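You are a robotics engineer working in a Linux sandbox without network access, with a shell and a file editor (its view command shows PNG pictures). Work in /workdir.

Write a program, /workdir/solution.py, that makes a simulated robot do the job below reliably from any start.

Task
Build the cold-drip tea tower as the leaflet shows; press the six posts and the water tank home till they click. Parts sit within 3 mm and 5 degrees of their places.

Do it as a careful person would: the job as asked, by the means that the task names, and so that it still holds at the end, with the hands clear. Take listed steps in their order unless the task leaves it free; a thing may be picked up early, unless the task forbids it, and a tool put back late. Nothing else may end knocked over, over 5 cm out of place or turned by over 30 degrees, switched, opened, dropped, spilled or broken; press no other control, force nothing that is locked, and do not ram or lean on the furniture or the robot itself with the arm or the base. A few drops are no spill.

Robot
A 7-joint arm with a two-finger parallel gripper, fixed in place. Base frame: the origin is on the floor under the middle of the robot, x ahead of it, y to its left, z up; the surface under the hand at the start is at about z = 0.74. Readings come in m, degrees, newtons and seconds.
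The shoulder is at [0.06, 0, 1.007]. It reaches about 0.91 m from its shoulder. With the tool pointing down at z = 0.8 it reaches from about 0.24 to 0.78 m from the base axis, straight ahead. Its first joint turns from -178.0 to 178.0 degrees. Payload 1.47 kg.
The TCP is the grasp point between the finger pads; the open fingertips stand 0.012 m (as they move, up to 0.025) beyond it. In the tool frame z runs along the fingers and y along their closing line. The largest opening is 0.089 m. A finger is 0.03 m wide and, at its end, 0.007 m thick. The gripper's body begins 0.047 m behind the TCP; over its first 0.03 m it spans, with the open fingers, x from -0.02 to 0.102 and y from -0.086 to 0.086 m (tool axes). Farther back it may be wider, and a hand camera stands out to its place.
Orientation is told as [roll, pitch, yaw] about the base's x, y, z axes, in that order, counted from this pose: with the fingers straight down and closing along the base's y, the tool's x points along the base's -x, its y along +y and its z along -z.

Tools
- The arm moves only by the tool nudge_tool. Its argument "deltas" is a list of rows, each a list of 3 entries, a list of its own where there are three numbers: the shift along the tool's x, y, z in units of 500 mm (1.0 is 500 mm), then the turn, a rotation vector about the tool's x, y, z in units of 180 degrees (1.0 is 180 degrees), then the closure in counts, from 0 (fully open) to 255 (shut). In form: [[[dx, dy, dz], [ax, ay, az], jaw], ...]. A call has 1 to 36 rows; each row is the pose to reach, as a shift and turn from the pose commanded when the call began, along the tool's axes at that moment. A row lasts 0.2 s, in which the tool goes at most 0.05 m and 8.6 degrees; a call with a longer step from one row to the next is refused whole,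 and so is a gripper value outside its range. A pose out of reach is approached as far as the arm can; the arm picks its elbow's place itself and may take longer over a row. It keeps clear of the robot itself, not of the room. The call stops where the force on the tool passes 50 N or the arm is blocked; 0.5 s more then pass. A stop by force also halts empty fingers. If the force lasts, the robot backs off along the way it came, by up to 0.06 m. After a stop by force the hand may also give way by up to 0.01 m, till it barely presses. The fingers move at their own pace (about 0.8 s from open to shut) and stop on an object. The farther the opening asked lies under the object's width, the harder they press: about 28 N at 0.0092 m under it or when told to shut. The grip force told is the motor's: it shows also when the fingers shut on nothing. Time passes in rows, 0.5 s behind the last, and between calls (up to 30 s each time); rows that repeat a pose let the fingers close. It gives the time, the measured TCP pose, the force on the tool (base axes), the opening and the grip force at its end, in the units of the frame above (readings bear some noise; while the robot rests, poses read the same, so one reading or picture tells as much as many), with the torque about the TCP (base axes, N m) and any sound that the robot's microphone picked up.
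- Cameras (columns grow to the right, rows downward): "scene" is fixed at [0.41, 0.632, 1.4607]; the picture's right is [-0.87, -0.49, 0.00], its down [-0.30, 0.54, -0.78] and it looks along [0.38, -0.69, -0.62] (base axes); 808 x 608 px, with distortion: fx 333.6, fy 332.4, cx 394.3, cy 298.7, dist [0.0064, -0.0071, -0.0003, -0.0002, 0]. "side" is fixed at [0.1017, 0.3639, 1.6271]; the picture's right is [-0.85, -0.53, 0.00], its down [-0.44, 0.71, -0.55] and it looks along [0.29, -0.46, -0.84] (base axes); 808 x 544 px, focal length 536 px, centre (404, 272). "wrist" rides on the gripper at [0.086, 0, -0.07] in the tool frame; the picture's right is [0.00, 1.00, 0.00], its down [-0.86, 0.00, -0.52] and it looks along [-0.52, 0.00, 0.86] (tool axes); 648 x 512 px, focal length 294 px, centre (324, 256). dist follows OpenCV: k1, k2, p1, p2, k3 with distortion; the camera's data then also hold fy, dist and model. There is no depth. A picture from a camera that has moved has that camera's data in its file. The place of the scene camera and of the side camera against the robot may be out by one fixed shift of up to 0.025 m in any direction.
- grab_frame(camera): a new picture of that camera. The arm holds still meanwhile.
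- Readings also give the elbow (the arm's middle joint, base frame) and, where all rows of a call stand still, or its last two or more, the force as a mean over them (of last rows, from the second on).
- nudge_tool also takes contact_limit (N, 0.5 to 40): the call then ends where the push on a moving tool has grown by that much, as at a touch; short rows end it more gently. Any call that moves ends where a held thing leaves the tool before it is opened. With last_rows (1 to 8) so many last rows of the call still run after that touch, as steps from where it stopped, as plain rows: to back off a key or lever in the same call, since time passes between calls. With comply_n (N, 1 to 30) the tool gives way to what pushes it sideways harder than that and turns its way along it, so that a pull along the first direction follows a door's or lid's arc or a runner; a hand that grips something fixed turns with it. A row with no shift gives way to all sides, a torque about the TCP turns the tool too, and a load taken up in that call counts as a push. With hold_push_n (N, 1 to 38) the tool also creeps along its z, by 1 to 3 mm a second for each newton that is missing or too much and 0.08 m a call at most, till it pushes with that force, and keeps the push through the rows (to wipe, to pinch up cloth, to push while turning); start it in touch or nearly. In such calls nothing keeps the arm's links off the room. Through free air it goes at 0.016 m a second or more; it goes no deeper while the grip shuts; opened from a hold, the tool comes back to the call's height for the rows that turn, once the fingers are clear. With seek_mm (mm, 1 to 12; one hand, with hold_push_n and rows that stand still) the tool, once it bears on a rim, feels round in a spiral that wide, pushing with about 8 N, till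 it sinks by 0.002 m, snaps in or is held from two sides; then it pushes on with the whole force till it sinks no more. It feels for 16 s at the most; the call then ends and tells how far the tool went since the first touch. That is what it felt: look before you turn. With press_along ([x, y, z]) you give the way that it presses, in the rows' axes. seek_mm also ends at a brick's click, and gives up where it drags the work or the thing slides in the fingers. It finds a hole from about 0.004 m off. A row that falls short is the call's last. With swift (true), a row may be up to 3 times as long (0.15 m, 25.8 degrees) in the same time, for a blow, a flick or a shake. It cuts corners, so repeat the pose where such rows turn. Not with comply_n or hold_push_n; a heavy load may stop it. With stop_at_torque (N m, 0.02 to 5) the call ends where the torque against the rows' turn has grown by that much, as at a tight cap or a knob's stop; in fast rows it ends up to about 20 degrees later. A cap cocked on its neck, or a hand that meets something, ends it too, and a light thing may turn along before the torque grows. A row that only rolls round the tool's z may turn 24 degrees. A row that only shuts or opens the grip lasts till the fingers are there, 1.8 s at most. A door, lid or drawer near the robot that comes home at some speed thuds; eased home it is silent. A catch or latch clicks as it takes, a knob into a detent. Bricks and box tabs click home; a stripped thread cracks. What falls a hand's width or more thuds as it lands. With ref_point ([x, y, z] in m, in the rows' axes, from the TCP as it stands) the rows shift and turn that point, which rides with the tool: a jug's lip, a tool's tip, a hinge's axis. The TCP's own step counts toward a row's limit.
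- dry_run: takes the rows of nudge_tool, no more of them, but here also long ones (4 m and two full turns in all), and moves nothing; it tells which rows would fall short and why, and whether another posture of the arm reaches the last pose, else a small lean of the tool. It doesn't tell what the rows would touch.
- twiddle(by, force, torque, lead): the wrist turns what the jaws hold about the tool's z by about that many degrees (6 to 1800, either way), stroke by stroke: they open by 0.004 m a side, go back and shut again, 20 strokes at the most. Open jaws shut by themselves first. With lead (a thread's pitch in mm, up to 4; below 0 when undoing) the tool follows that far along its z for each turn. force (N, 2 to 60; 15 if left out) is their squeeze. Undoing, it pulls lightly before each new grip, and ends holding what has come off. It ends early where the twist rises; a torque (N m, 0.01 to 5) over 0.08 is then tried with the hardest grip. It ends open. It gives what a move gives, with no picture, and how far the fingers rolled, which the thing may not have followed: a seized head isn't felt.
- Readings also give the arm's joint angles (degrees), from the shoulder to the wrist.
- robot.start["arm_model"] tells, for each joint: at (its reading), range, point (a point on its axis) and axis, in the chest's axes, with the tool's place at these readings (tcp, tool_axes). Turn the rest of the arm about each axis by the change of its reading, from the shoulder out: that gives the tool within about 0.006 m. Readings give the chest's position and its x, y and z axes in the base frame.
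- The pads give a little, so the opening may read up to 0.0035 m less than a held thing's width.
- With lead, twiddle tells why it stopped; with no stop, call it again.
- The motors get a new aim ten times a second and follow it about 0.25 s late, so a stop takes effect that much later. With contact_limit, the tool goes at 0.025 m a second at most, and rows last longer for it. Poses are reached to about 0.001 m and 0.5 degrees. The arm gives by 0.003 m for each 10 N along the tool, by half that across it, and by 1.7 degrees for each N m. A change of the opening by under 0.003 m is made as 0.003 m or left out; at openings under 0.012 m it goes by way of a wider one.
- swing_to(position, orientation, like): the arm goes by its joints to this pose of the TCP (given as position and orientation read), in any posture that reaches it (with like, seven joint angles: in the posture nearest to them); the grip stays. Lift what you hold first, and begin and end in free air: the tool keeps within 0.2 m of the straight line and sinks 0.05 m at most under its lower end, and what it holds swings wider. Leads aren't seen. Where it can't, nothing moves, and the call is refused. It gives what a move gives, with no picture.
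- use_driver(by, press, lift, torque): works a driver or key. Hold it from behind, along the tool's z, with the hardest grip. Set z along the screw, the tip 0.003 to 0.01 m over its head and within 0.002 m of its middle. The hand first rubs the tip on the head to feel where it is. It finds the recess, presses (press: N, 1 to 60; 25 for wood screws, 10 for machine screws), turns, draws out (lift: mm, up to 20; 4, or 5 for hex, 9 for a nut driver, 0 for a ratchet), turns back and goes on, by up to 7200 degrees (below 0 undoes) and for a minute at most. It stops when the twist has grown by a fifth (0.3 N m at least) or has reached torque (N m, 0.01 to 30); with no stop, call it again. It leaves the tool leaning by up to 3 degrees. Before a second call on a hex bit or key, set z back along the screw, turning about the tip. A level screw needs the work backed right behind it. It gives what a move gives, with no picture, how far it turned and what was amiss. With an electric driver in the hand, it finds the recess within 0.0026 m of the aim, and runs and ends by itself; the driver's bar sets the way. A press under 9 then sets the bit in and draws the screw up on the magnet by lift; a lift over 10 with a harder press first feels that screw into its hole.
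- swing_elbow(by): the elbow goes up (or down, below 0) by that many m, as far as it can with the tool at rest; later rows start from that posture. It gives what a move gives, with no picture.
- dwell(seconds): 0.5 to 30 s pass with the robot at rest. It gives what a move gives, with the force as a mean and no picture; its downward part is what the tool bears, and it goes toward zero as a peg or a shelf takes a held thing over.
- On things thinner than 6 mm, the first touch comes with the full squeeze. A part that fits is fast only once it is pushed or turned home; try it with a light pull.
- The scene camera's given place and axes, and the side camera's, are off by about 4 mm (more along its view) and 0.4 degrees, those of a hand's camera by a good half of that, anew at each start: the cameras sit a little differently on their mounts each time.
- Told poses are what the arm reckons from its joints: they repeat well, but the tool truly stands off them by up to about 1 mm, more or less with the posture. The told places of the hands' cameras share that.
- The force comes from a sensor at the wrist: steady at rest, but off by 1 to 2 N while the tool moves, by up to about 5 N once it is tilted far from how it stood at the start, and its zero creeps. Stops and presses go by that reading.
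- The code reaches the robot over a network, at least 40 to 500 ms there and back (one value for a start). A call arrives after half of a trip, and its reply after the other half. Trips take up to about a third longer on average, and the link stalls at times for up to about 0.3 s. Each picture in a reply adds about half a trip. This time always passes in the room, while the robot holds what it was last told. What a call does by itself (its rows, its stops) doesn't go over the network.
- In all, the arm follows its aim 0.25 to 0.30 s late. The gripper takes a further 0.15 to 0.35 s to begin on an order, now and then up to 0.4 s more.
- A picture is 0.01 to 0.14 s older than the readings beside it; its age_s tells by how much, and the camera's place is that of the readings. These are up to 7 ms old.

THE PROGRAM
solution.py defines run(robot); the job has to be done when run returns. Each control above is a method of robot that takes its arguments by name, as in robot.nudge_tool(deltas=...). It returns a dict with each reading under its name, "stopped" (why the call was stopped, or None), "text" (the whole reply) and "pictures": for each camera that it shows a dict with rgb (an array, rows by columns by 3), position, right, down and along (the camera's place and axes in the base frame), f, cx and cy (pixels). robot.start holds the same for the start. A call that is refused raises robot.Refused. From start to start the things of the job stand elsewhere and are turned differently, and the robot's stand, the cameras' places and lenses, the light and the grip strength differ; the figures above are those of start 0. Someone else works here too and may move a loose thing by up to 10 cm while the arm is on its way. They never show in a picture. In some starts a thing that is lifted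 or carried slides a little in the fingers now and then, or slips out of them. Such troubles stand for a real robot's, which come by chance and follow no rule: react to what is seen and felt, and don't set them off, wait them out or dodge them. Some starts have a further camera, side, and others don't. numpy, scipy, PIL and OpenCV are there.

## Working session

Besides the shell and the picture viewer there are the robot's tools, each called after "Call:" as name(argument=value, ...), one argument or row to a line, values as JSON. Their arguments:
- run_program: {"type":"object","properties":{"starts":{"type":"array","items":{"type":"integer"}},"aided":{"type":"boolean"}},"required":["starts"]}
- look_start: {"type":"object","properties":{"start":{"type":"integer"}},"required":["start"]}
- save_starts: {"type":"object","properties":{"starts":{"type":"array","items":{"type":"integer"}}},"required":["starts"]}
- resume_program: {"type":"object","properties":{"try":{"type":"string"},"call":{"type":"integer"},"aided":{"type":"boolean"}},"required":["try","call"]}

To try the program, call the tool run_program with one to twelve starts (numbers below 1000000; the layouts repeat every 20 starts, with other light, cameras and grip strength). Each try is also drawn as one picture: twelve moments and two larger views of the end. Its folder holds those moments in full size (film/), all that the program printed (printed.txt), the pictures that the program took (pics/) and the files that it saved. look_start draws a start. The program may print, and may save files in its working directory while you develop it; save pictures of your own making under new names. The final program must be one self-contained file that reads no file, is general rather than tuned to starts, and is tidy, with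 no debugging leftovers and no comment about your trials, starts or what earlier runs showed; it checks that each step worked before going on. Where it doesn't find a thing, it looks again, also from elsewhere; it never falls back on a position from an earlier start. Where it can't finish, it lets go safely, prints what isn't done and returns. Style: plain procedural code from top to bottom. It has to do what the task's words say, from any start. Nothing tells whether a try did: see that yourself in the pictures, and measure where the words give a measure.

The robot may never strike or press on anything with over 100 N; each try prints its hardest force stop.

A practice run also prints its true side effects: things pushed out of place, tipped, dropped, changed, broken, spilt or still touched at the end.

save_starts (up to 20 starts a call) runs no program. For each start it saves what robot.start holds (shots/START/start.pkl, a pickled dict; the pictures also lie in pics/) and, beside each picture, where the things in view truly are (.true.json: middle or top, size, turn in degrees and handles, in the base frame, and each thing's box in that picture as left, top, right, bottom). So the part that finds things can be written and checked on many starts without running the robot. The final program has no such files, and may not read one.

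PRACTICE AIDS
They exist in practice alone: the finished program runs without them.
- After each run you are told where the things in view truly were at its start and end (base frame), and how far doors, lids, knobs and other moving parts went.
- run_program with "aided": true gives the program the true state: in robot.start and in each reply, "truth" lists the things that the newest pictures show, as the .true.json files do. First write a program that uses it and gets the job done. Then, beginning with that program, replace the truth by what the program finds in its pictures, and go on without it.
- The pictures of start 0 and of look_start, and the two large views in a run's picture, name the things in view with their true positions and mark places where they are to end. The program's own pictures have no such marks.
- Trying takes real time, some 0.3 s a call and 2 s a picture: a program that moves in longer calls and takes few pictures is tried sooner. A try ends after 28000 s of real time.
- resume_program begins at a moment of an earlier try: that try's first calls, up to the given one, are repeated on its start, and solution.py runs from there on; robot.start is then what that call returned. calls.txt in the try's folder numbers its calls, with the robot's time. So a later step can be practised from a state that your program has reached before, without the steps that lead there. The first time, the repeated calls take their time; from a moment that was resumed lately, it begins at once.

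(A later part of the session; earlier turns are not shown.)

```bash
cd /workdir; cat src/h_locate.py src/g_move.py
```

```text
# ---------------------------------------------------------------- keeping track of the parts

SEARCH_ORDER = ("large shelf", "small shelf", "lid", *["thick post"] * 3, *["thin post"] * 3, "infuser", "nozzle",
                "tank", "dish", "amber glass", "carafe")
SURE = 0.56  # a score that nothing but the right part gets


def is_good(part):
    """Whether a part's score will do. Less will do for glass, and once looking again has not helped."""
    return part.score > (0.3 if part.kind in CLEAR else 0.41) - 0.03 * (S.failures > 3)


def tower():
    """The foot and what has been built on it."""
    return [part for part in S.parts if part.place is not None]


def set_tower(foot_pose):
    for part in tower():
        part.pose = foot_pose @ part.place


def inspect(part, radius=130):
    """Takes a close look where the part should be and updates its pose and score; gives the views."""
    others, before = others_than(part), middle_of(part)
    views = look_at(before, others, distance=max(220, 3.2 * part.shape.radius))
    rate(part, views, others)
    for any_way in (False, True):
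        if views and (part.score < (0.6, SURE)[any_way] or S.failures and not any_way):
            for found in search(part.kind, views, others, before, 40 if is_good(part) else radius, any_way)[:1]:
                if found.score > part.score + 0.02:
                    part.pose, part.score = found.pose, found.score
    return views


def find(kind, views):
    """A part of a kind that the views show and that is not known yet, if any; doubts are settled by a close look."""
    guesses, best = [], None
    for guess in search(kind, views, S.parts, S.shoulder, REACH):
        if len(guesses) < 4 and guess.score > (best.score if best else 0.2) and not overlaps(guess, guesses):
            guesses.append(guess)
            if guess.score < SURE:
                inspect(guess, 50)
            best = max(filter(is_good, guesses), key=lambda part: part.score, default=None)
    return best


def find_foot(views):
    """Finds the foot exactly, and with it the bench's height and how the camera sits on the hand."""
    foot = find("foot", views)
    if not foot:
        raise Trouble("the foot is not to be found")
    views = look_at(middle_of(foot), [], 4, 270) + best_views(views, middle_of(foot), foot.shape.radius, 6)
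    for spreads in ((6, 4, 3, 2), (2, 1.4, 1, 0.7, 0.7)):
        fit = refine([foot], views, foot.pose, (8, 8, 8, 0.01, 0.01, 5), spreads, mount_play=np.repeat([3, 0.5], 3))
    if fit < 0.4:
        raise Trouble("the foot cannot be made out")
    foot.place, S.table = np.eye(4), foot.pose[2, 3]
    S.parts.append(foot)


def fit_tower(views, starts, spreads):
    """Fits the tower to the views from the best of some poses of the foot, rather the first; tells how well."""
    foot, fits = S.parts[0], []
    for start in starts:
        set_tower(pose((S.table - start[2, 3]) * UP) @ levelled(start, start[:3, 3]))
        fit = refine(tower(), views, foot.pose, (5, 5, 0.3, 0.01, 0.01, 4), spreads)
        fits.append((fit - 0.02 * bool(fits), foot.pose))
    fit, best = max(fits, key=lambda fit: fit[0])
    set_tower(best)
    return fit


def find_tower():
    """Finds the tower again after it has been moved; a part that has been knocked off it counts as loose again."""
    foot = S.parts[0]
    for _ in range(3):
        views = look_at(middle_of(foot), tower()[1:], 3, 330)
        guesses = search("foot", views, [], middle_of(foot), 130)[:2]
        fit_tower(views, [guess.pose for guess in (foot, *guesses)], (3, 2))
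        fit_tower(views, foot.pose @ spin(np.arange(0.0, 360, 8)), (4, 2))
        if fit_tower(views, [foot.pose], (3, 2, 1.4, 1)) > 0.42:
            break
    else:
        raise Trouble("the tower cannot be made out")
    for part in tower()[1:]:
        copy = make_part(part.kind, part.pose)
        fit = refine([copy], views, part.pose, np.repeat([0.7, 0.01], 3), (2, 1), others_than(part))
        if 0 < fit < 0.3 and not part.step.clicks:
            part.place, part.step, part.score = None, None, 0.0
            raise Trouble(f"the {part.kind} has come off the tower")


def take_stock():
    """Maps the bench, and finds all parts that are not known or no longer where they were."""
    set_jaw(14)
    views = survey()
    learn_green(views)
    map_clutter(views, tower())
    if S.parts:
        find_tower()
    else:
        find_foot(views)
    for part in others_than(*tower()):
        rate(part, views, others_than(part))
    S.parts = [part for part in S.parts if part.place is not None or is_good(part)]
    wanted = list(SEARCH_ORDER)
    for part in S.parts[1:]:
        wanted.remove(part.kind)
    for kind in wanted:
        S.parts += filter(None, [find(kind, views)])
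    map_clutter(views, S.parts)
    S.in_doubt = False


def likely_slides(view, edges, pads, swings):
    """The slides and turns between the pads that bring edges onto those in the view, and how likely each is as such."""
    slides, turns = np.mgrid[-18:19, :1, -20:17].reshape(3, -1).T, np.arange(-40.0, 41, 2)
    changes = pads @ pose(slides) @ pitch(turns)[:, None] @ inv(pads)
    sideways = np.abs(slides[:, 0]) + np.abs(turns)[:, None]
    odds = 1.08 + 0.018 * (sideways + 0.3 * np.abs(slides[:, 2])) + (0 if swings else np.minimum(0.08 * sideways, 0.22))
    image, layers = edge_likeness(view, 1), layers_of(view, edges[:, 0], edges[:, 0] + edges[:, 1])
    scores = odds ** -0.4
    for row, some in zip(scores, changes):
        columns, rows = np.int32(project(view, apply(some, edges[:, 0]))[0].T + 0.5)
        row *= image[layers[:, None], rows.clip(0, image.shape[1] - 1), columns.clip(0, image.shape[2] - 1)].mean(0)
    scores *= scores == ndimage.maximum_filter(scores.reshape(len(turns), 37, 37), 3).reshape(scores.shape)
    best = np.unravel_index(np.argsort(-scores, None)[:12], scores.shape)
    return zip(changes[best], 1 / odds[best])


def check_grip(view):
    """Updates how the held part sits in the fingers, and tells whether that could be made out.

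    A part that hangs straight has little cause to move but down.
    """
    part, start = S.held, view.tool @ S.grip
    swings = part.kind in SHELVES or tilt_of(S.origin) > 10
    pads = view.tool @ pose((fingertip(S.width) - 8) * UP) @ pitch(bearing(view.tool[2, [2, 0]]))
    play = (0.3, 0.3, 0.3, 0.1, 0.3, 0.1) if swings else (0.15, 0.3, 0.7, 0.1, 0.1, 0.1)
    part.pose = start
    edges, fits = visible_edges(view, [part], tower()), []
    if len(edges) < 20:
        return True
    for change, chance in [(np.eye(4), 1), *likely_slides(view, edges[:120], pads, swings)]:
        part.pose = change @ start
        fit = refine([part], [view], pads, play, (3, 2, 1.4, 1), tower())
        shown = len(visible_edges(view, [part], tower())) / len(edges)
        fits.append((fit * chance * min(1, shown / 0.85) ** 0.5, fit, part.pose))
    _, fit, part.pose = max(fits, key=lambda fit: fit[0])
    if part.kind == "nozzle":
        refine([part], [view], part.pose, (0.01, 0.01, 0.01, 0.01, 0.01, 4))
    S.grip = inv(view.tool) @ part.pose
    return fit > (0.27 if part.kind in CLEAR else 0.35)


def check_tower(view, step, loose):
    """Updates the tower's pose from a view, going by what takes the step's part; tells whether it is in place."""
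    foot, before = S.parts[0], S.parts[0].pose
    fit = refine(tower(), [view], foot.pose, (2, 2, 0.2, 0.01, 0.01, 1), (5, 3, 2, 1.4, 1), [loose])
    if fit < 0.35:
        set_tower(before)
        return False
    bases = [part for part in tower() if part.kind == step.base]
    screens = [part for part in tower() if part.kind != step.base] + [loose]
    turn = 0.01 if step.base not in (*HOLES, "thick post", "thin post") else 0.3
    refine(bases, [view], foot.pose, (0.5, 0.5, 0.1, 0.01, 0.01, turn), (2, 1.4, 1), screens)
    moved = bases[0].pose @ inv(bases[0].place)
    set_tower(pose((S.table - moved[2, 3]) * UP) @ levelled(moved, moved[:3, 3]))
    return True


def towards_axis(view, loose):
    """A shift towards the foot's axis, within the play of a joint, so that the plays do not add up."""
    lower = [part for part in tower() if part.kind in ("foot", "thick post")]
    copies = [make_part(part.kind, part.pose) for part in lower]
    screens = [part for part in tower() if part.kind not in ("foot", "thick post")] + [loose]
    fit = refine(copies, [view], lower[0].pose, (1.5, 1.5, 0.01, 0.01, 0.01, 0.3), (2, 1.4, 1, 0.7), screens)
    off = (copies[0].pose - lower[0].pose)[:3, 3]
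    return unit(off) * min(norm(off), 0.8) * (fit > 0.45)


# ---------------------------------------------------------------- moving and looking

BACK = 55  # from how far the hand comes in


def note(reply):
    """Keeps the readings of a reply, and notices when the held part is gone."""
    S.tool = pose(1000 * np.array(reply["position"]))
    S.tool[:3, :3] = Rotation.from_euler("xyz", reply["orientation"], degrees=True).as_matrix() @ HAND_DOWN[:3, :3]
    S.q = np.array(reply["joint angles"])
    S.opening = 1000 * reply["opening"]
    S.clicked |= "snap" in str(reply.get("heard"))
    if S.held:
        S.held.pose = S.tool @ S.grip
        if S.opening < max(S.width - 7, S.width / 2):
            give_up_grip()
    return reply


def give_up_grip():
    """The held part has slipped out: draws the hand back, and expects the part where it would have fallen."""
    part = S.held
    part.score = 0.0
    let_go(S.width + 10)
    if norm((part.pose - S.origin)[:2, 3]) < 10:
        part.pose = S.origin
    elif norm((part.pose - S.parts[0].pose)[:2, 3]) > 100:
        part.pose = pose((S.table - surface_of(part)[:, 2].min()) * UP) @ part.pose
    raise Trouble(f"the {part.kind} slipped out of the fingers")


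def follow(changes, **options):
    """Takes the tool through poses, told from where it is now; tells why it was stopped, if it was."""
    rows = [[(change[:3, 3] / 500).tolist(), (turn_of(change) / 180).tolist(), S.jaw] for change in changes]
    return note(S.robot.nudge_tool(deltas=rows, **options))["stopped"]


def shares_of(change, step, rest=0):
    """How far a change of pose has got in each row, at no more than step per row and with rows of rest at the end."""
    count = int(np.clip(np.ceil(max(norm(change[:3, 3]) / step, norm(turn_of(change)) / 5)), 1, 36 - rest))
    return np.minimum(np.arange(1, count + rest + 1) / count, 1)[:, None]


def move(target, step=30.0, rest=0, **options):
    """Moves the tool in a straight line."""
    change = inv(S.tool) @ target
    shares = shares_of(change, step, rest)
    return follow(pose(shares * change[:3, 3], shares * turn_of(change)), **options)


def set_jaw(opening):
    S.jaw = int(np.clip(255 * (1 - opening / FULL_OPENING), 0, 255))
    move(S.tool, rest=1)


def let_go(opening):
    """Opens the hand and draws it back."""
    S.held = None
    set_jaw(opening)
    move(S.tool @ pose(-BACK * UP), step=12)


def push(force, **options):
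    """Pushes straight down with a force."""
    way = (-UP @ S.tool[:3, :3]).tolist()
    return move(S.tool, rest=5, hold_push_n=force, press_along=way, **options)


def settle(target):
    """Corrects what the arm fell short of the target."""
    for _ in range(4):
        off = inv(S.tool) @ target
        if norm(off[:3, 3]) < 0.35 and norm(turn_of(off)) < 0.25:
            break
        move(S.tool @ pose(0.7 * off[:3, 3], 0.7 * turn_of(off)))


def approach(target, way, stages, limit=6):
    """Feels its way to the target from the given distances along a direction; tells whether it touched something."""
    for distance in stages:
        stage = pose(distance * way) @ target
        if move(stage, step=max(1.5, norm(stage[:3, 3] - S.tool[:3, 3]) / 5), contact_limit=limit):
            return True
    return False


def swing(q, halvings=3):
    """Moves the joints straight to q, in shorter swings where a long one is refused."""
    target = forward(q)[0]
    angles = Rotation.from_matrix((target @ HAND_DOWN)[:3, :3]).as_euler("xyz", degrees=True)
    try:
        reply = S.robot.swing_to(position=(target[:3, 3] / 1000).tolist(), orientation=angles.tolist(), like=q.tolist())
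    except S.robot.Refused:
        if not halvings:
            raise
        swing((S.q + q) / 2, halvings - 1)
        return swing(q, halvings - 1)
    if note(reply)["stopped"]:
        raise Trouble("the arm was stopped on its way")


def carry_to(q):
    """Like swing, but at a gentle pace, unless the wrist gets too straight for that."""
    postures = S.q + shares_of(inv(S.tool) @ forward(q)[0], 20) * (q - S.q)
    if np.abs(postures[:, 5]).min() > 15:
        with suppress(S.robot.Refused):
            if follow(inv(S.tool) @ forward(postures)[0]):
                raise Trouble("the arm was stopped on its way")
            if np.abs(S.q - q).max() < 8:
                return
    swing(q)


def split(corners, step):
    """Postures along a path through the joint space, about step degrees apart."""
    postures = []
    for start, end in zip(corners, corners[1:]):
        count = int(np.ceil(np.abs((end - start) / (1, 1, 1, 1, 1.5, 1.5, 3)).max() / step))
        postures += list(np.linspace(start, end, count + 1)[1:])
    return np.array(postures or corners[-1:])


def at_level(q, level):
    """The posture with the tool moved up or down to a level, and drawn in as far as that takes."""
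    tool = forward(q)[0]
    inwards = -heading(bearing(tool[:3, 3] - S.shoulder))
    postures, reached = solve_from(pose((level - tool[2, 3]) * UP + np.arange(0, 300, 40)[:, None] * inwards) @ tool, q)
    return postures[reached.argmax()]


def raised(q, level):
    return q if forward(q)[0][2, 3] > level - 20 else at_level(q, level)


def sidestep(q):
    """The posture a little to that side where there is most room to go up."""
    tools = pose(60 * heading(np.arange(0.0, 360, 30)) + 15 * UP) @ forward(q)[0]
    postures, reached = solve_from(tools, q)
    column = pose(np.array([0, 50, 100])[:, None, None] * UP) @ tools
    costs = hand_cost(column, S.opening, others_than(S.held), 25, S.held).sum(0)
    return postures[(costs + 3 * BLOCKED * ~reached).argmin()]


def ways_between(start, end):
    """Postures to go by: across at some level, by way of an easy posture, or across low and only then up."""
    levels = S.table + np.arange(105, 480, 45)
    starts, ends = ([raised(q, level) for level in levels] for q in (start, end))
    middle = np.array([(start[0] + end[0]) / 2, -15, 0, 85, 0, 85, (start[6] + end[6]) / 2])
    ways = [*zip(starts, ends)] + [(starts[k], middle, ends[k]) for k in (1, 4, 7)]
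    length = norm((forward(end)[0] - forward(start)[0])[:2, 3])
    if S.held and length > 250:
        near = end + (start - end) * 190 / length
        ways += [(starts[k], at_level(near, levels[k]), raised(near, levels[high]), ends[high])
                 for k in range(3) for high in range(k + 1, 7, 2)]
    return ways


def path_cost(path):
    """Cost of a path for its length, its height, and for coming nearer to things than it must at its ends."""
    postures, parts = split([S.q, *path], 2), others_than(S.held)
    tools = forward(postures)[0]
    from_ends = np.minimum(norm(tools[:, :3, 3] - tools[0, :3, 3]), norm(tools[:, :3, 3] - tools[-1, :3, 3]))
    margins = np.minimum(from_ends / 5, 15)[:, None]
    crowded = hand_cost(tools, S.opening, parts, margins, S.held) + arm_cost(postures, parts)
    unavoidable = np.maximum(np.minimum.accumulate(crowded), np.minimum.accumulate(crowded[::-1])[::-1])
    height = (tools[:, 2, 3].mean() - S.table) / (100 if S.held else 400)
    return (crowded - unavoidable).max() + 2 * (crowded > BLOCKED).sum() + len(postures) / 100 + height


def paths_to(goal):
    """Paths to a posture with their costs, the best first; in a tight spot they begin or end with a sidestep."""
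    options = []
    for start, end in product((S.q, sidestep(S.q)), (goal, sidestep(goal))):
        paths = [split([S.q, start, *way, end, goal], 40) for way in ways_between(start, end)]
        options = sorted([*options, *zip(map(path_cost, paths), paths)], key=lambda option: option[0])
        if options[0][0] < 8:
            break
    return options


def travel(goal):
    """Takes the arm through free air to a posture, by the best way that the robot accepts."""
    for choice in range(3):
        cost, path = paths_to(goal)[choice]
        if cost > BLOCKED / 2:
            break
        with suppress(S.robot.Refused):
            for posture in path:
                (carry_to if S.held else swing)(posture)
            return
    raise Trouble("there is no free way for the arm")


def snap():
    """A view from the hand's camera, once the arm has come to rest."""
    note(S.robot.dwell(seconds=0.5))
    return make_view(S.robot.grab_frame(camera="wrist")["pictures"]["wrist"], S.opening)


def survey():
    """Views of the whole bench, from two rings of places above it; other places after each failure."""
    shift = (0, 8, -8, 4, -4)[S.failures % 5]
    inner = [(side + shift, 480, 450, 15) for side in np.linspace(-85, 105, 9)]
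    outer = [(side + shift, 670, 420, 31) for side in np.linspace(-75, 95, 8)]
    views = []
    for side, radius, height, tilt in inner + outer[::-1] if S.q[0] < 10 else inner[::-1] + outer:
        camera = pose((*S.shoulder[:2], S.table + height) + radius * heading(side))
        q, cost = solve((camera @ spin(side + 180) @ pitch(tilt) @ HAND_DOWN @ pose(-WRIST_CAMERA[:3, 3]))[None])
        if cost[0] + hand_cost(forward(q)[0], S.opening, S.parts, 20)[0] < BLOCKED:
            try:
                travel(q[0])
            except Trouble:
                continue
            views.append(snap())
    return views


def look_at(point, parts, count=2, distance=220):
    """Close views of a point, from different sides and past the given parts."""
    turns = (spin(np.arange(0.0, 360, 15))[:, None] @ pitch(np.arange(-30.0, 76, 15))).reshape(-1, 4, 4) @ HAND_DOWN
    sight = pitch(-20)[:3, 2]
    turns = np.vstack([turns @ pose(-far * sight - WRIST_CAMERA[:3, 3]) for far in (distance, distance + 70)])
    tools, rays = pose(point) @ turns, turns[:, :3, :3] @ sight
    q, costs = solve(tools)
    costs += ((angle_between(rays, -UP) - 32) / 20) ** 2 + norm(turns[:, :3, 3]) / 70
    costs += 3 * sight_cost(tools, point, parts)
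    costs += hand_cost(tools, S.opening, others_than(S.held), 20, S.held) + arm_cost(q, others_than(S.held))
    views = []
    for _ in range(count + 3):
        best = (costs + np.abs((q - S.q) / (1, 1, 1, 1, 1, 1, 3)).max(1) / 100).argmin()
        if len(views) == count or costs[best] > BLOCKED:
            break
        try:
            travel(q[best])
            views.append(snap())
        except Trouble:
            costs[best] = np.inf
        costs += 4 * np.maximum(0, 1 - angle_between(rays, rays[best]) / 55)
    return views
```

```bash
cd /workdir; cat src/c_shapes.py src/d_sight.py
```

```text
# ---------------------------------------------------------------- the parts' shapes

# Turned parts: corners (radius, height) from the bottom up and back to the axis,
# and one letter per stretch between them for what it is made of.
SKINS = dict(o="oak", w="walnut", b="brass", a="amber", s="steel", u="blue", k="cork", h="white", d="dark", g="glass")
OUTLINES = {
    "foot": ([(0, 0), (86, 0), (86, 22), (27.4, 22), (27.4, 15), (0, 15)], "ooooo"),
    "carafe": ([(0, 0), (26.5, 0), (26.5, 45), (19.7, 61.5), (19.8, 72), (21, 78), (0, 78)], "gggkg-"),
    "thick post": ([(0, 0), (5.2, 0), (6, 3), (6, 10.2), (10.1, 10.2), (10.35, 13), (10.35, 105), (10.1, 108.2),
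                    (3.4, 108.3), (3.4, 118.3), (1.8, 122), (0, 122)], "ooowwwwwbbb"),
    "thin post": ([(0, 0), (3.7, 0), (4.5, 3), (4.5, 10.2), (7.1, 10.2), (7.35, 13), (7.35, 89), (7.1, 92.2),
                   (3.4, 92.3), (3.4, 102.3), (1.8, 106), (0, 106)], "ooowwwwwbbb"),
    "amber glass": ([(0, 0), (12, 0), (13.8, 5), (13.8, 22.4), (25.2, 22.4), (25.8, 70), (23.2, 70), (23.2, 26.4),
                     (11.6, 26), (0, 26)], "-aaaaaaa-"),
    "infuser": ([(0, 0), (22.5, 0), (22.5, 35), (27, 35), (27, 47), (24.5, 47), (24.3, 38), (20.4, 38), (20.4, 3),
                 (0, 3)], "sssssssss"),
    "dish": ([(0, 0), (2.5, 0), (23.7, 0), (23.7, 7.5), (26.9, 7.5), (26.8, 16.8), (2.5, 8), (0, 8)], "duuuuud"),
    "nozzle": ([(0, 0), (3, 0), (7, 9), (7, 21), (14.9, 21), (14.9, 42), (8.35, 42), (8.35, 28), (0, 28)], "bbbbbbbb"),
    "tank": ([(0, 0), (7.9, 0), (7.9, 12.5), (29, 21.8), (29.2, 63.8), (29.2, 70), (26.2, 70), (26.2, 23.2),
              (0, 14)], "ggggh---"),
    "lid": ([(0, 0), (25.3, 0), (25.3, 7.5), (29.4, 7.5), (29.4, 11.3), (7.3, 13), (8.8, 24.5), (7.5, 27), (0, 27)],
            "wwwwwbbb"),
    "knob": ([(0, 21), (4.7, 21), (4.7, 27), (0, 27)], "ddd"),
}
KNOB_POSE = pose((0, 0, 27)) @ pitch(90)  # on the nozzle
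# Shelves: radius of the hub, and distance to the middle of an arm's round end.
SHELVES = {"large shelf": (33, 70), "small shelf": (26, 47)}
SHELF_HEIGHT, ARM_RADIUS = 15.0, 14.0
# Holes: distance from the axis, radius and the heights at which they show.
HOLES = {
    "foot": [(68, 6.35, [22])],
    "large shelf": [(0, 14.85, [0, 15]), (46, 4.8, [15]), (68, 4.2, [0, 15])],
    "small shelf": [(0, 7.85, [0, 15]), (46, 4.25, [0, 15])],
}
CLEAR = ("carafe", "tank")
KEYED = (*HOLES, "nozzle")  # the parts that are not alike all round
TWO_ENDED = ("thick post", "thin post", "amber glass", "infuser")  # when these lie, their ends are easily mixed up
FIELD_STEP, FIELD_MARGIN = 0.25, 25


def revolve(rows, count):
    """Copies of samples (each a few vectors) spread round the z axis."""
    rows = np.array(rows, float)
    turns = spin(np.arange(count) * 360 / count)[:, None, :3, :3]
    return (rows @ np.swapaxes(turns, -1, -2)).reshape(-1, *rows.shape[1:])


def lathe(corners, skins):
    """Samples and distance function of a turned piece.

    An edge sample is a point, the edge's direction and the normals of the two faces that meet there;
    only where the surface is smooth, and shows as an outline, are these two nearly equal.
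    A face sample is a point, its normal, and comes with a skin.
    """
    corners = np.insert(np.array(corners, float), 1, 0, axis=1)
    ways = unit(np.diff(corners, axis=0))
    normals = np.cross((0, 1, 0), ways)
    edges, faces, face_skins = [], [], []
    for k, skin in enumerate(skins):
        start, end = corners[k:k + 2]
        if k and (skin != skins[k - 1] or ways[k] @ ways[k - 1] < 0.9):
            count = 48 if skins[k - 1:k + 1].count("d") == 1 else int(np.clip(1.6 * start[0], 12, 72))
            edges.append(revolve([[start, (0, 1, 0), normals[k - 1], normals[k] / 2]], count))
        count = int(np.ceil(norm(end - start) / 4))
        for point in start + (end - start) * (np.arange(count)[:, None] + 0.5) / count:
            if skin != "-":
                faces.append(revolve([[point, normals[k]]], int(np.ceil(1.5 * point[0])) + 2))
                face_skins += [skin] * len(faces[-1])
                if abs(ways[k, 2]) > 0.3:
                    sides = apply(spin(np.array([2.5, -2.5])), normals[k:k + 1])[:, 0]
                    edges.append(revolve([[point, ways[k], *sides]], 72))
    low = -corners[:, 0].max() - FIELD_MARGIN, -FIELD_MARGIN
    size = np.array([-2 * low[0], corners[:, 2].max() + 2 * FIELD_MARGIN]) / FIELD_STEP
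    section = np.vstack([corners[:, ::2], corners[::-1, ::2] * (-1, 1)])
    solid = np.zeros(size[::-1].astype(int), np.uint8)
    cv2.fillPoly(solid, [np.int32(np.round((section - low) / FIELD_STEP))], 1)
    field = cv2.distanceTransform(1 - solid, cv2.DIST_L2, 0) - cv2.distanceTransform(solid, cv2.DIST_L2, 0)

    def distance(points):
        cells = (np.stack([norm(points[..., :2]), points[..., 2]], -1) - low) / FIELD_STEP
        inner = np.clip(cells, 0, size - 2)
        return FIELD_STEP * (pick_pixels(field, inner) + norm(cells - inner))

    return np.vstack(edges), np.vstack(faces), face_skins, distance


def shelf(hub, reach):
    """Samples and distance function of a three-armed shelf."""
    def flat_distance(points):
        radius = np.hypot(points[..., 0], points[..., 1])
        arm = radius[..., None] * heading((bearing(points) + 60) % 120 - 60)
        return np.minimum(radius - hub, np.hypot(np.maximum(arm[..., 0] - reach, 0), arm[..., 1]) - ARM_RADIUS)

    def distance(points):
        both = np.stack([flat_distance(points), np.abs(points[..., 2] - SHELF_HEIGHT / 2) - SHELF_HEIGHT / 2], -1)
        return norm(np.maximum(both, 0)) + np.minimum(both.max(-1), 0)

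    rim = [(hub * way, way) for way in heading(np.arange(4.0, 120, 8))]
    rim += [((reach, 0, 0) + ARM_RADIUS * way, way) for way in heading(np.arange(-90.0, 91, 18))]
    rim += [((x, side * ARM_RADIUS, 0), (0, side, 0)) for x in range(reach - 4, 0, -4) for side in (1, -1)]
    rim = revolve(rim, 3)
    points, out = rim[flat_distance(rim[:, 0]) > -0.01].transpose(1, 0, 2)
    grid = np.mgrid[-90:90:4, -90:90:4, :1].reshape(3, -1).T
    grid = grid[flat_distance(grid) < -1]
    edges, faces = [], []
    for height, way in ((0, -UP), (SHELF_HEIGHT, UP)):
        edges.append(np.stack([points + height * UP, np.cross(UP, out), out, way + 0 * out], 1))
        faces.append(np.stack([grid + height * UP, way + 0 * grid], 1))
        faces.append(np.stack([points + height * UP - 2 * way, out], 1))
    faces = np.vstack(faces)
    return np.vstack(edges), faces, ["o"] * len(faces), distance


def make_shape(kind):
    edges, faces, skins, distance = shelf(*SHELVES[kind]) if kind in SHELVES else lathe(*OUTLINES[kind])
    skins = np.array(skins)
    for offset, radius, heights in HOLES.get(kind, []):
        for height in heights:
            ring = revolve([[(radius, 0, height), (0, 1, 0), UP if height else -UP, (-1, 0, 0)]], 24)
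            ring[:, 0, 0] += offset
            edges = np.vstack([edges, revolve(ring, 3 if offset else 1)])
        for way in heading(np.array([0.0, 120, 240])):
            skins[norm((faces[:, 0] - offset * way)[:, :2]) < radius] = "d" if offset else "g"
    if kind == "nozzle":
        knob_edges, knob_faces, knob_skins, knob_distance = lathe(*OUTLINES["knob"])
        body_distance = distance
        edges = np.vstack([edges, carry(KNOB_POSE, knob_edges)])
        faces = np.vstack([faces, carry(KNOB_POSE, knob_faces)])
        skins = np.append(skins, knob_skins)

        def distance(points):
            return np.minimum(body_distance(points), knob_distance(apply(inv(KNOB_POSE), points)))

    middle = UP * faces[:, 0, 2].mean()
    chance = np.random.default_rng(0)
    order = chance.permutation(len(faces))
    return SimpleNamespace(edges=chance.permutation(edges), faces=faces[order], distance=distance, middle=middle,
                           skins=np.array([list(SKINS).index(s) for s in skins[order]]),
                           radius=norm(edges[:, 0] - middle).max())


def carry(T, samples):
    """Samples (a point and some directions each) moved by a pose."""
    moved = samples @ T[:3, :3].T
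    moved[:, 0] += T[:3, 3]
    return moved


SHAPES = {kind: make_shape(kind) for kind in (*OUTLINES, *SHELVES)}


def make_part(kind, T):
    """A part. Once it is built in, place is its pose in the foot's frame, and step the one that put it there."""
    return SimpleNamespace(kind=kind, shape=SHAPES[kind], pose=T, place=None, step=None, score=0.0)


def middle_of(part):
    return apply(part.pose, part.shape.middle[None])[0]


def surface_of(part, count=None):
    return apply(part.pose, part.shape.faces[:count, 0])


def distance_to(parts, points, limit=5.0):
    """Distance from points to the nearest of the parts, up to a limit."""
    nearest = np.full(points.shape[:-1], limit)
    for part in parts:
        near = norm(points - middle_of(part)) < part.shape.radius + limit
        if near.any():
            nearest[near] = np.minimum(nearest[near], part.shape.distance(apply(inv(part.pose), points[near])))
    return nearest


def fingertip(opening):
    """How far the fingertips stand beyond the TCP."""
    return np.sqrt(55.0 ** 2 - (opening / 2 - 9.0) ** 2) - 30.0


def hand_balls(opening):
    """The hand as balls (x, y, z, radius) in the tool frame, for one opening or for each of several."""
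    if np.ndim(opening):
        openings, which = np.unique(opening, return_inverse=True)
        return np.array([hand_balls(one) for one in openings])[which]
    y, z = opening / 2, fingertip(opening)
    half = [(x, y + out, z - back, 2) for x in np.linspace(-13, 13, 5) for out in (2, 5.5) for back in (2, 7)]
    half += [(x, y + out, z - back, 4) for x in (-11, -4, 4, 11) for out in (4, 12) for back in (13, 21, 29, 37, 45)]
    half += [(0, y + 11, z - 52, 12), (0, y + 21, z - 61, 12), (0, y + 32, z - 72, 12)]
    half += [(0, (y + 30) / 2, (z - 110) / 2, 12), (97, 9, -82, 19)]
    half += [(3.5, out, height, 24) for out in (10, 30) for height in (-68, -95, -125)]
    whole = [(-42, 0, -100, 24), (55, 0, -110, 12), (75, 0, -98, 12)]
    whole += [(0, 0, -165, 40), (0, -38, -168, 18), (0, 0, -205, 40)]
    return np.vstack([half, np.multiply(half, (1, -1, 1, 1)), whole])


# ---------------------------------------------------------------- pictures and fitting

def make_view(picture, opening):
    """What the fitting needs of a wrist picture."""
    told = pose(1000 * np.array(picture["position"]))
    told[:3, :3] = Rotation.from_matrix(np.transpose([picture[k] for k in ("right", "down", "along")])).as_matrix()
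    image = cv2.GaussianBlur(picture["rgb"].astype(np.float32), (0, 0), 0.7)
    level = 32 * (cv2.GaussianBlur(image.mean(2), (0, 0), 5)[..., None] + 40)
    across, down = cv2.Scharr(image, -1, 1, 0) / level, cv2.Scharr(image, -1, 0, 1) / level
    slopes = np.dstack([(across ** 2 - down ** 2).sum(2), (2 * across * down).sum(2)])
    view = SimpleNamespace(told=told, tool=told @ inv(WRIST_CAMERA), image=np.float16(image), slopes=slopes, kept={},
                           focal=picture["f"], centre=np.array([picture["cx"], picture["cy"]]) - 0.5,
                           open=np.pad(np.ones_like(picture["rgb"][4:-4, 4:-4, 0]), 4))
    view.grain = np.median(np.sqrt(norm(slopes)))
    balls = hand_balls(opening)
    pixels, depths = project(view, apply(view.tool, balls[:, :3]))
    for pixel, depth, radius in zip(pixels, depths, balls[:, 3]):
        if depth > 2 * radius:
            cv2.circle(view.open, tuple(int(c) for c in pixel), int(view.focal * (radius + 1) / depth), 0, -1)
    return view


def camera_of(view):
    return view.told @ S.mount_error


def project(view, points):
    """Pixels and depths of points."""
    camera = camera_of(view)
    local = (points - camera[:3, 3]) @ camera[:3, :3]
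    depths = local[..., 2]
    return view.centre + view.focal * local[..., :2] / np.maximum(depths, 1)[..., None], depths


def pick_pixels(image, pixels):
    """The image's values at pixels; beyond its border, those at the border."""
    column = np.clip(pixels[..., 0] + 0.5, 0, image.shape[1] - 1).astype(int)
    return image[np.clip(pixels[..., 1] + 0.5, 0, image.shape[0] - 1).astype(int), column]


def in_sight(view, points):
    """Which points lie in the picture and clear of the hand."""
    pixels, depths = project(view, points)
    return (depths > 20) & (pick_pixels(view.open, pixels) > 0)


def unhidden(view, points, screens):
    """Which points the camera sees past the given parts."""
    rays = unit(camera_of(view)[:3, 3] - points)
    steps = np.cumsum(np.linspace(1.5, 11, 36))
    screens = [part for part in screens if part.kind not in CLEAR]
    gaps = distance_to(screens, points[:, None] + steps[:, None] * rays[:, None]).min(1)
    return in_sight(view, points) & (gaps > -0.6)


def eye_in(poses, view):
    """The camera's place in the frame of each pose."""
    return (inv(poses) @ camera_of(view))[..., :3, 3]


def facing_edges(view, kind, poses):
    """Which of a part's edge samples are on its outline, or on a side that faces the camera."""
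    points, _, one, other = SHAPES[kind].edges.transpose(1, 0, 2)
    first, second = (eye_in(poses, view) @ normals.T > dot(points, normals) for normals in (one, other))
    return np.where(dot(one, other) > 0.995, first != second, first | second | (kind in CLEAR))


def visible_edges(view, parts, screens):
    """Points and directions of the parts' edges and outlines that show in the view."""
    edges = np.vstack([carry(part.pose, part.shape.edges[facing_edges(view, part.kind, part.pose), :2])
                       for part in parts])
    return edges[unhidden(view, edges[:, 0], parts + screens)]


def match_edges(view, edges, spread):
    """For each edge sample: the pixel offset of the likeliest edge in the picture, its weight (0 to 1),
    and how the sample's own offset grows as it shifts in the room."""
    pixels, depths = project(view, edges[:, 0])
    along = unit(project(view, edges[:, 0] + 0.1 * edges[:, 1])[0] - pixels)
    normal = along[:, ::-1] * (1, -1)
    steps = np.arange(-2 * spread - 1, 2 * spread + 1.1, 0.5)
    line = np.float32(pixels[:, None] + steps[:, None] * normal[:, None])
    slopes = cv2.remap(view.slopes, line, None, cv2.INTER_CUBIC)
    double = np.stack([normal[:, 0] ** 2 - normal[:, 1] ** 2, 2 * normal[:, 0] * normal[:, 1]], -1)
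    strength = np.sqrt(np.maximum(dot(slopes, double[:, None]), 0))
    before, peak, after = strength[:, :-2], strength[:, 1:-1], strength[:, 2:]
    offsets = steps[1:-1] + 0.25 * (before - after) / np.minimum(before - 2 * peak + after, -1e-9)
    weights = (peak > np.maximum(before, after)) * peak ** 2 / (peak ** 2 + (3 * view.grain) ** 2)
    weights = weights * np.exp(-0.5 * (offsets / spread) ** 2)
    best = np.arange(len(edges)), (weights * peak ** 0.5).argmax(1)
    pull = np.column_stack([view.focal * normal, -dot(normal, pixels - view.centre)]) / depths[:, None]
    return np.where(weights[best] > 0, offsets[best], 0), weights[best], pull @ camera_of(view)[:3, :3].T


def levers(frame, points, pull):
    """How the offsets grow with a shift along, and a turn about, each of the frame's axes."""
    return np.hstack([pull @ frame[:3, :3], np.radians(np.cross(points - frame[:3, 3], pull)) @ frame[:3, :3]])


def refine(parts, views, frame, play, spreads=(3, 2, 1.4, 1, 0.7), screens=(), mount_play=1e-4):
    """Moves the parts as one till their edges lie on those in the views, and tells how well they do (0 to 1).

    play says how far they may be off along and about the frame's axes, mount_play the same for the camera's mount.
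    """
    stiffness = 1 / np.append(play, mount_play * np.ones(6)) ** 2
    total, fit = np.zeros(12), 0.0
    for spread in spreads:
        shown = [(view, visible_edges(view, parts, list(screens))) for view in views]
        shown = [(view, edges) for view, edges in shown if len(edges)]
        if sum(len(edges) for _, edges in shown) < 15:
            return 0.0
        for _ in range(2):
            rows, offsets, weights = [], [], []
            for view, edges in shown:
                offset, weight, pull = match_edges(view, edges, spread)
                rows.append(np.hstack([levers(frame, edges[:, 0], pull), -levers(camera_of(view), edges[:, 0], pull)]))
                offsets.append(offset)
                weights.append(weight)
            rows, offsets, weights = np.vstack(rows), np.hstack(offsets), np.hstack(weights)
            weighted = rows.T * weights / spread ** 2
            step = np.linalg.solve(weighted @ rows + np.diag(stiffness), weighted @ offsets - stiffness * total)
            total += step
            shift = frame @ pose(step[:3], step[3:6]) @ inv(frame)
            S.mount_error = S.mount_error @ pose(step[6:9], step[9:])
            for part in parts:
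                part.pose = shift @ part.pose
            shown = [(view, carry(shift, edges)) for view, edges in shown]
            fit = weights.mean()
    return fit
```

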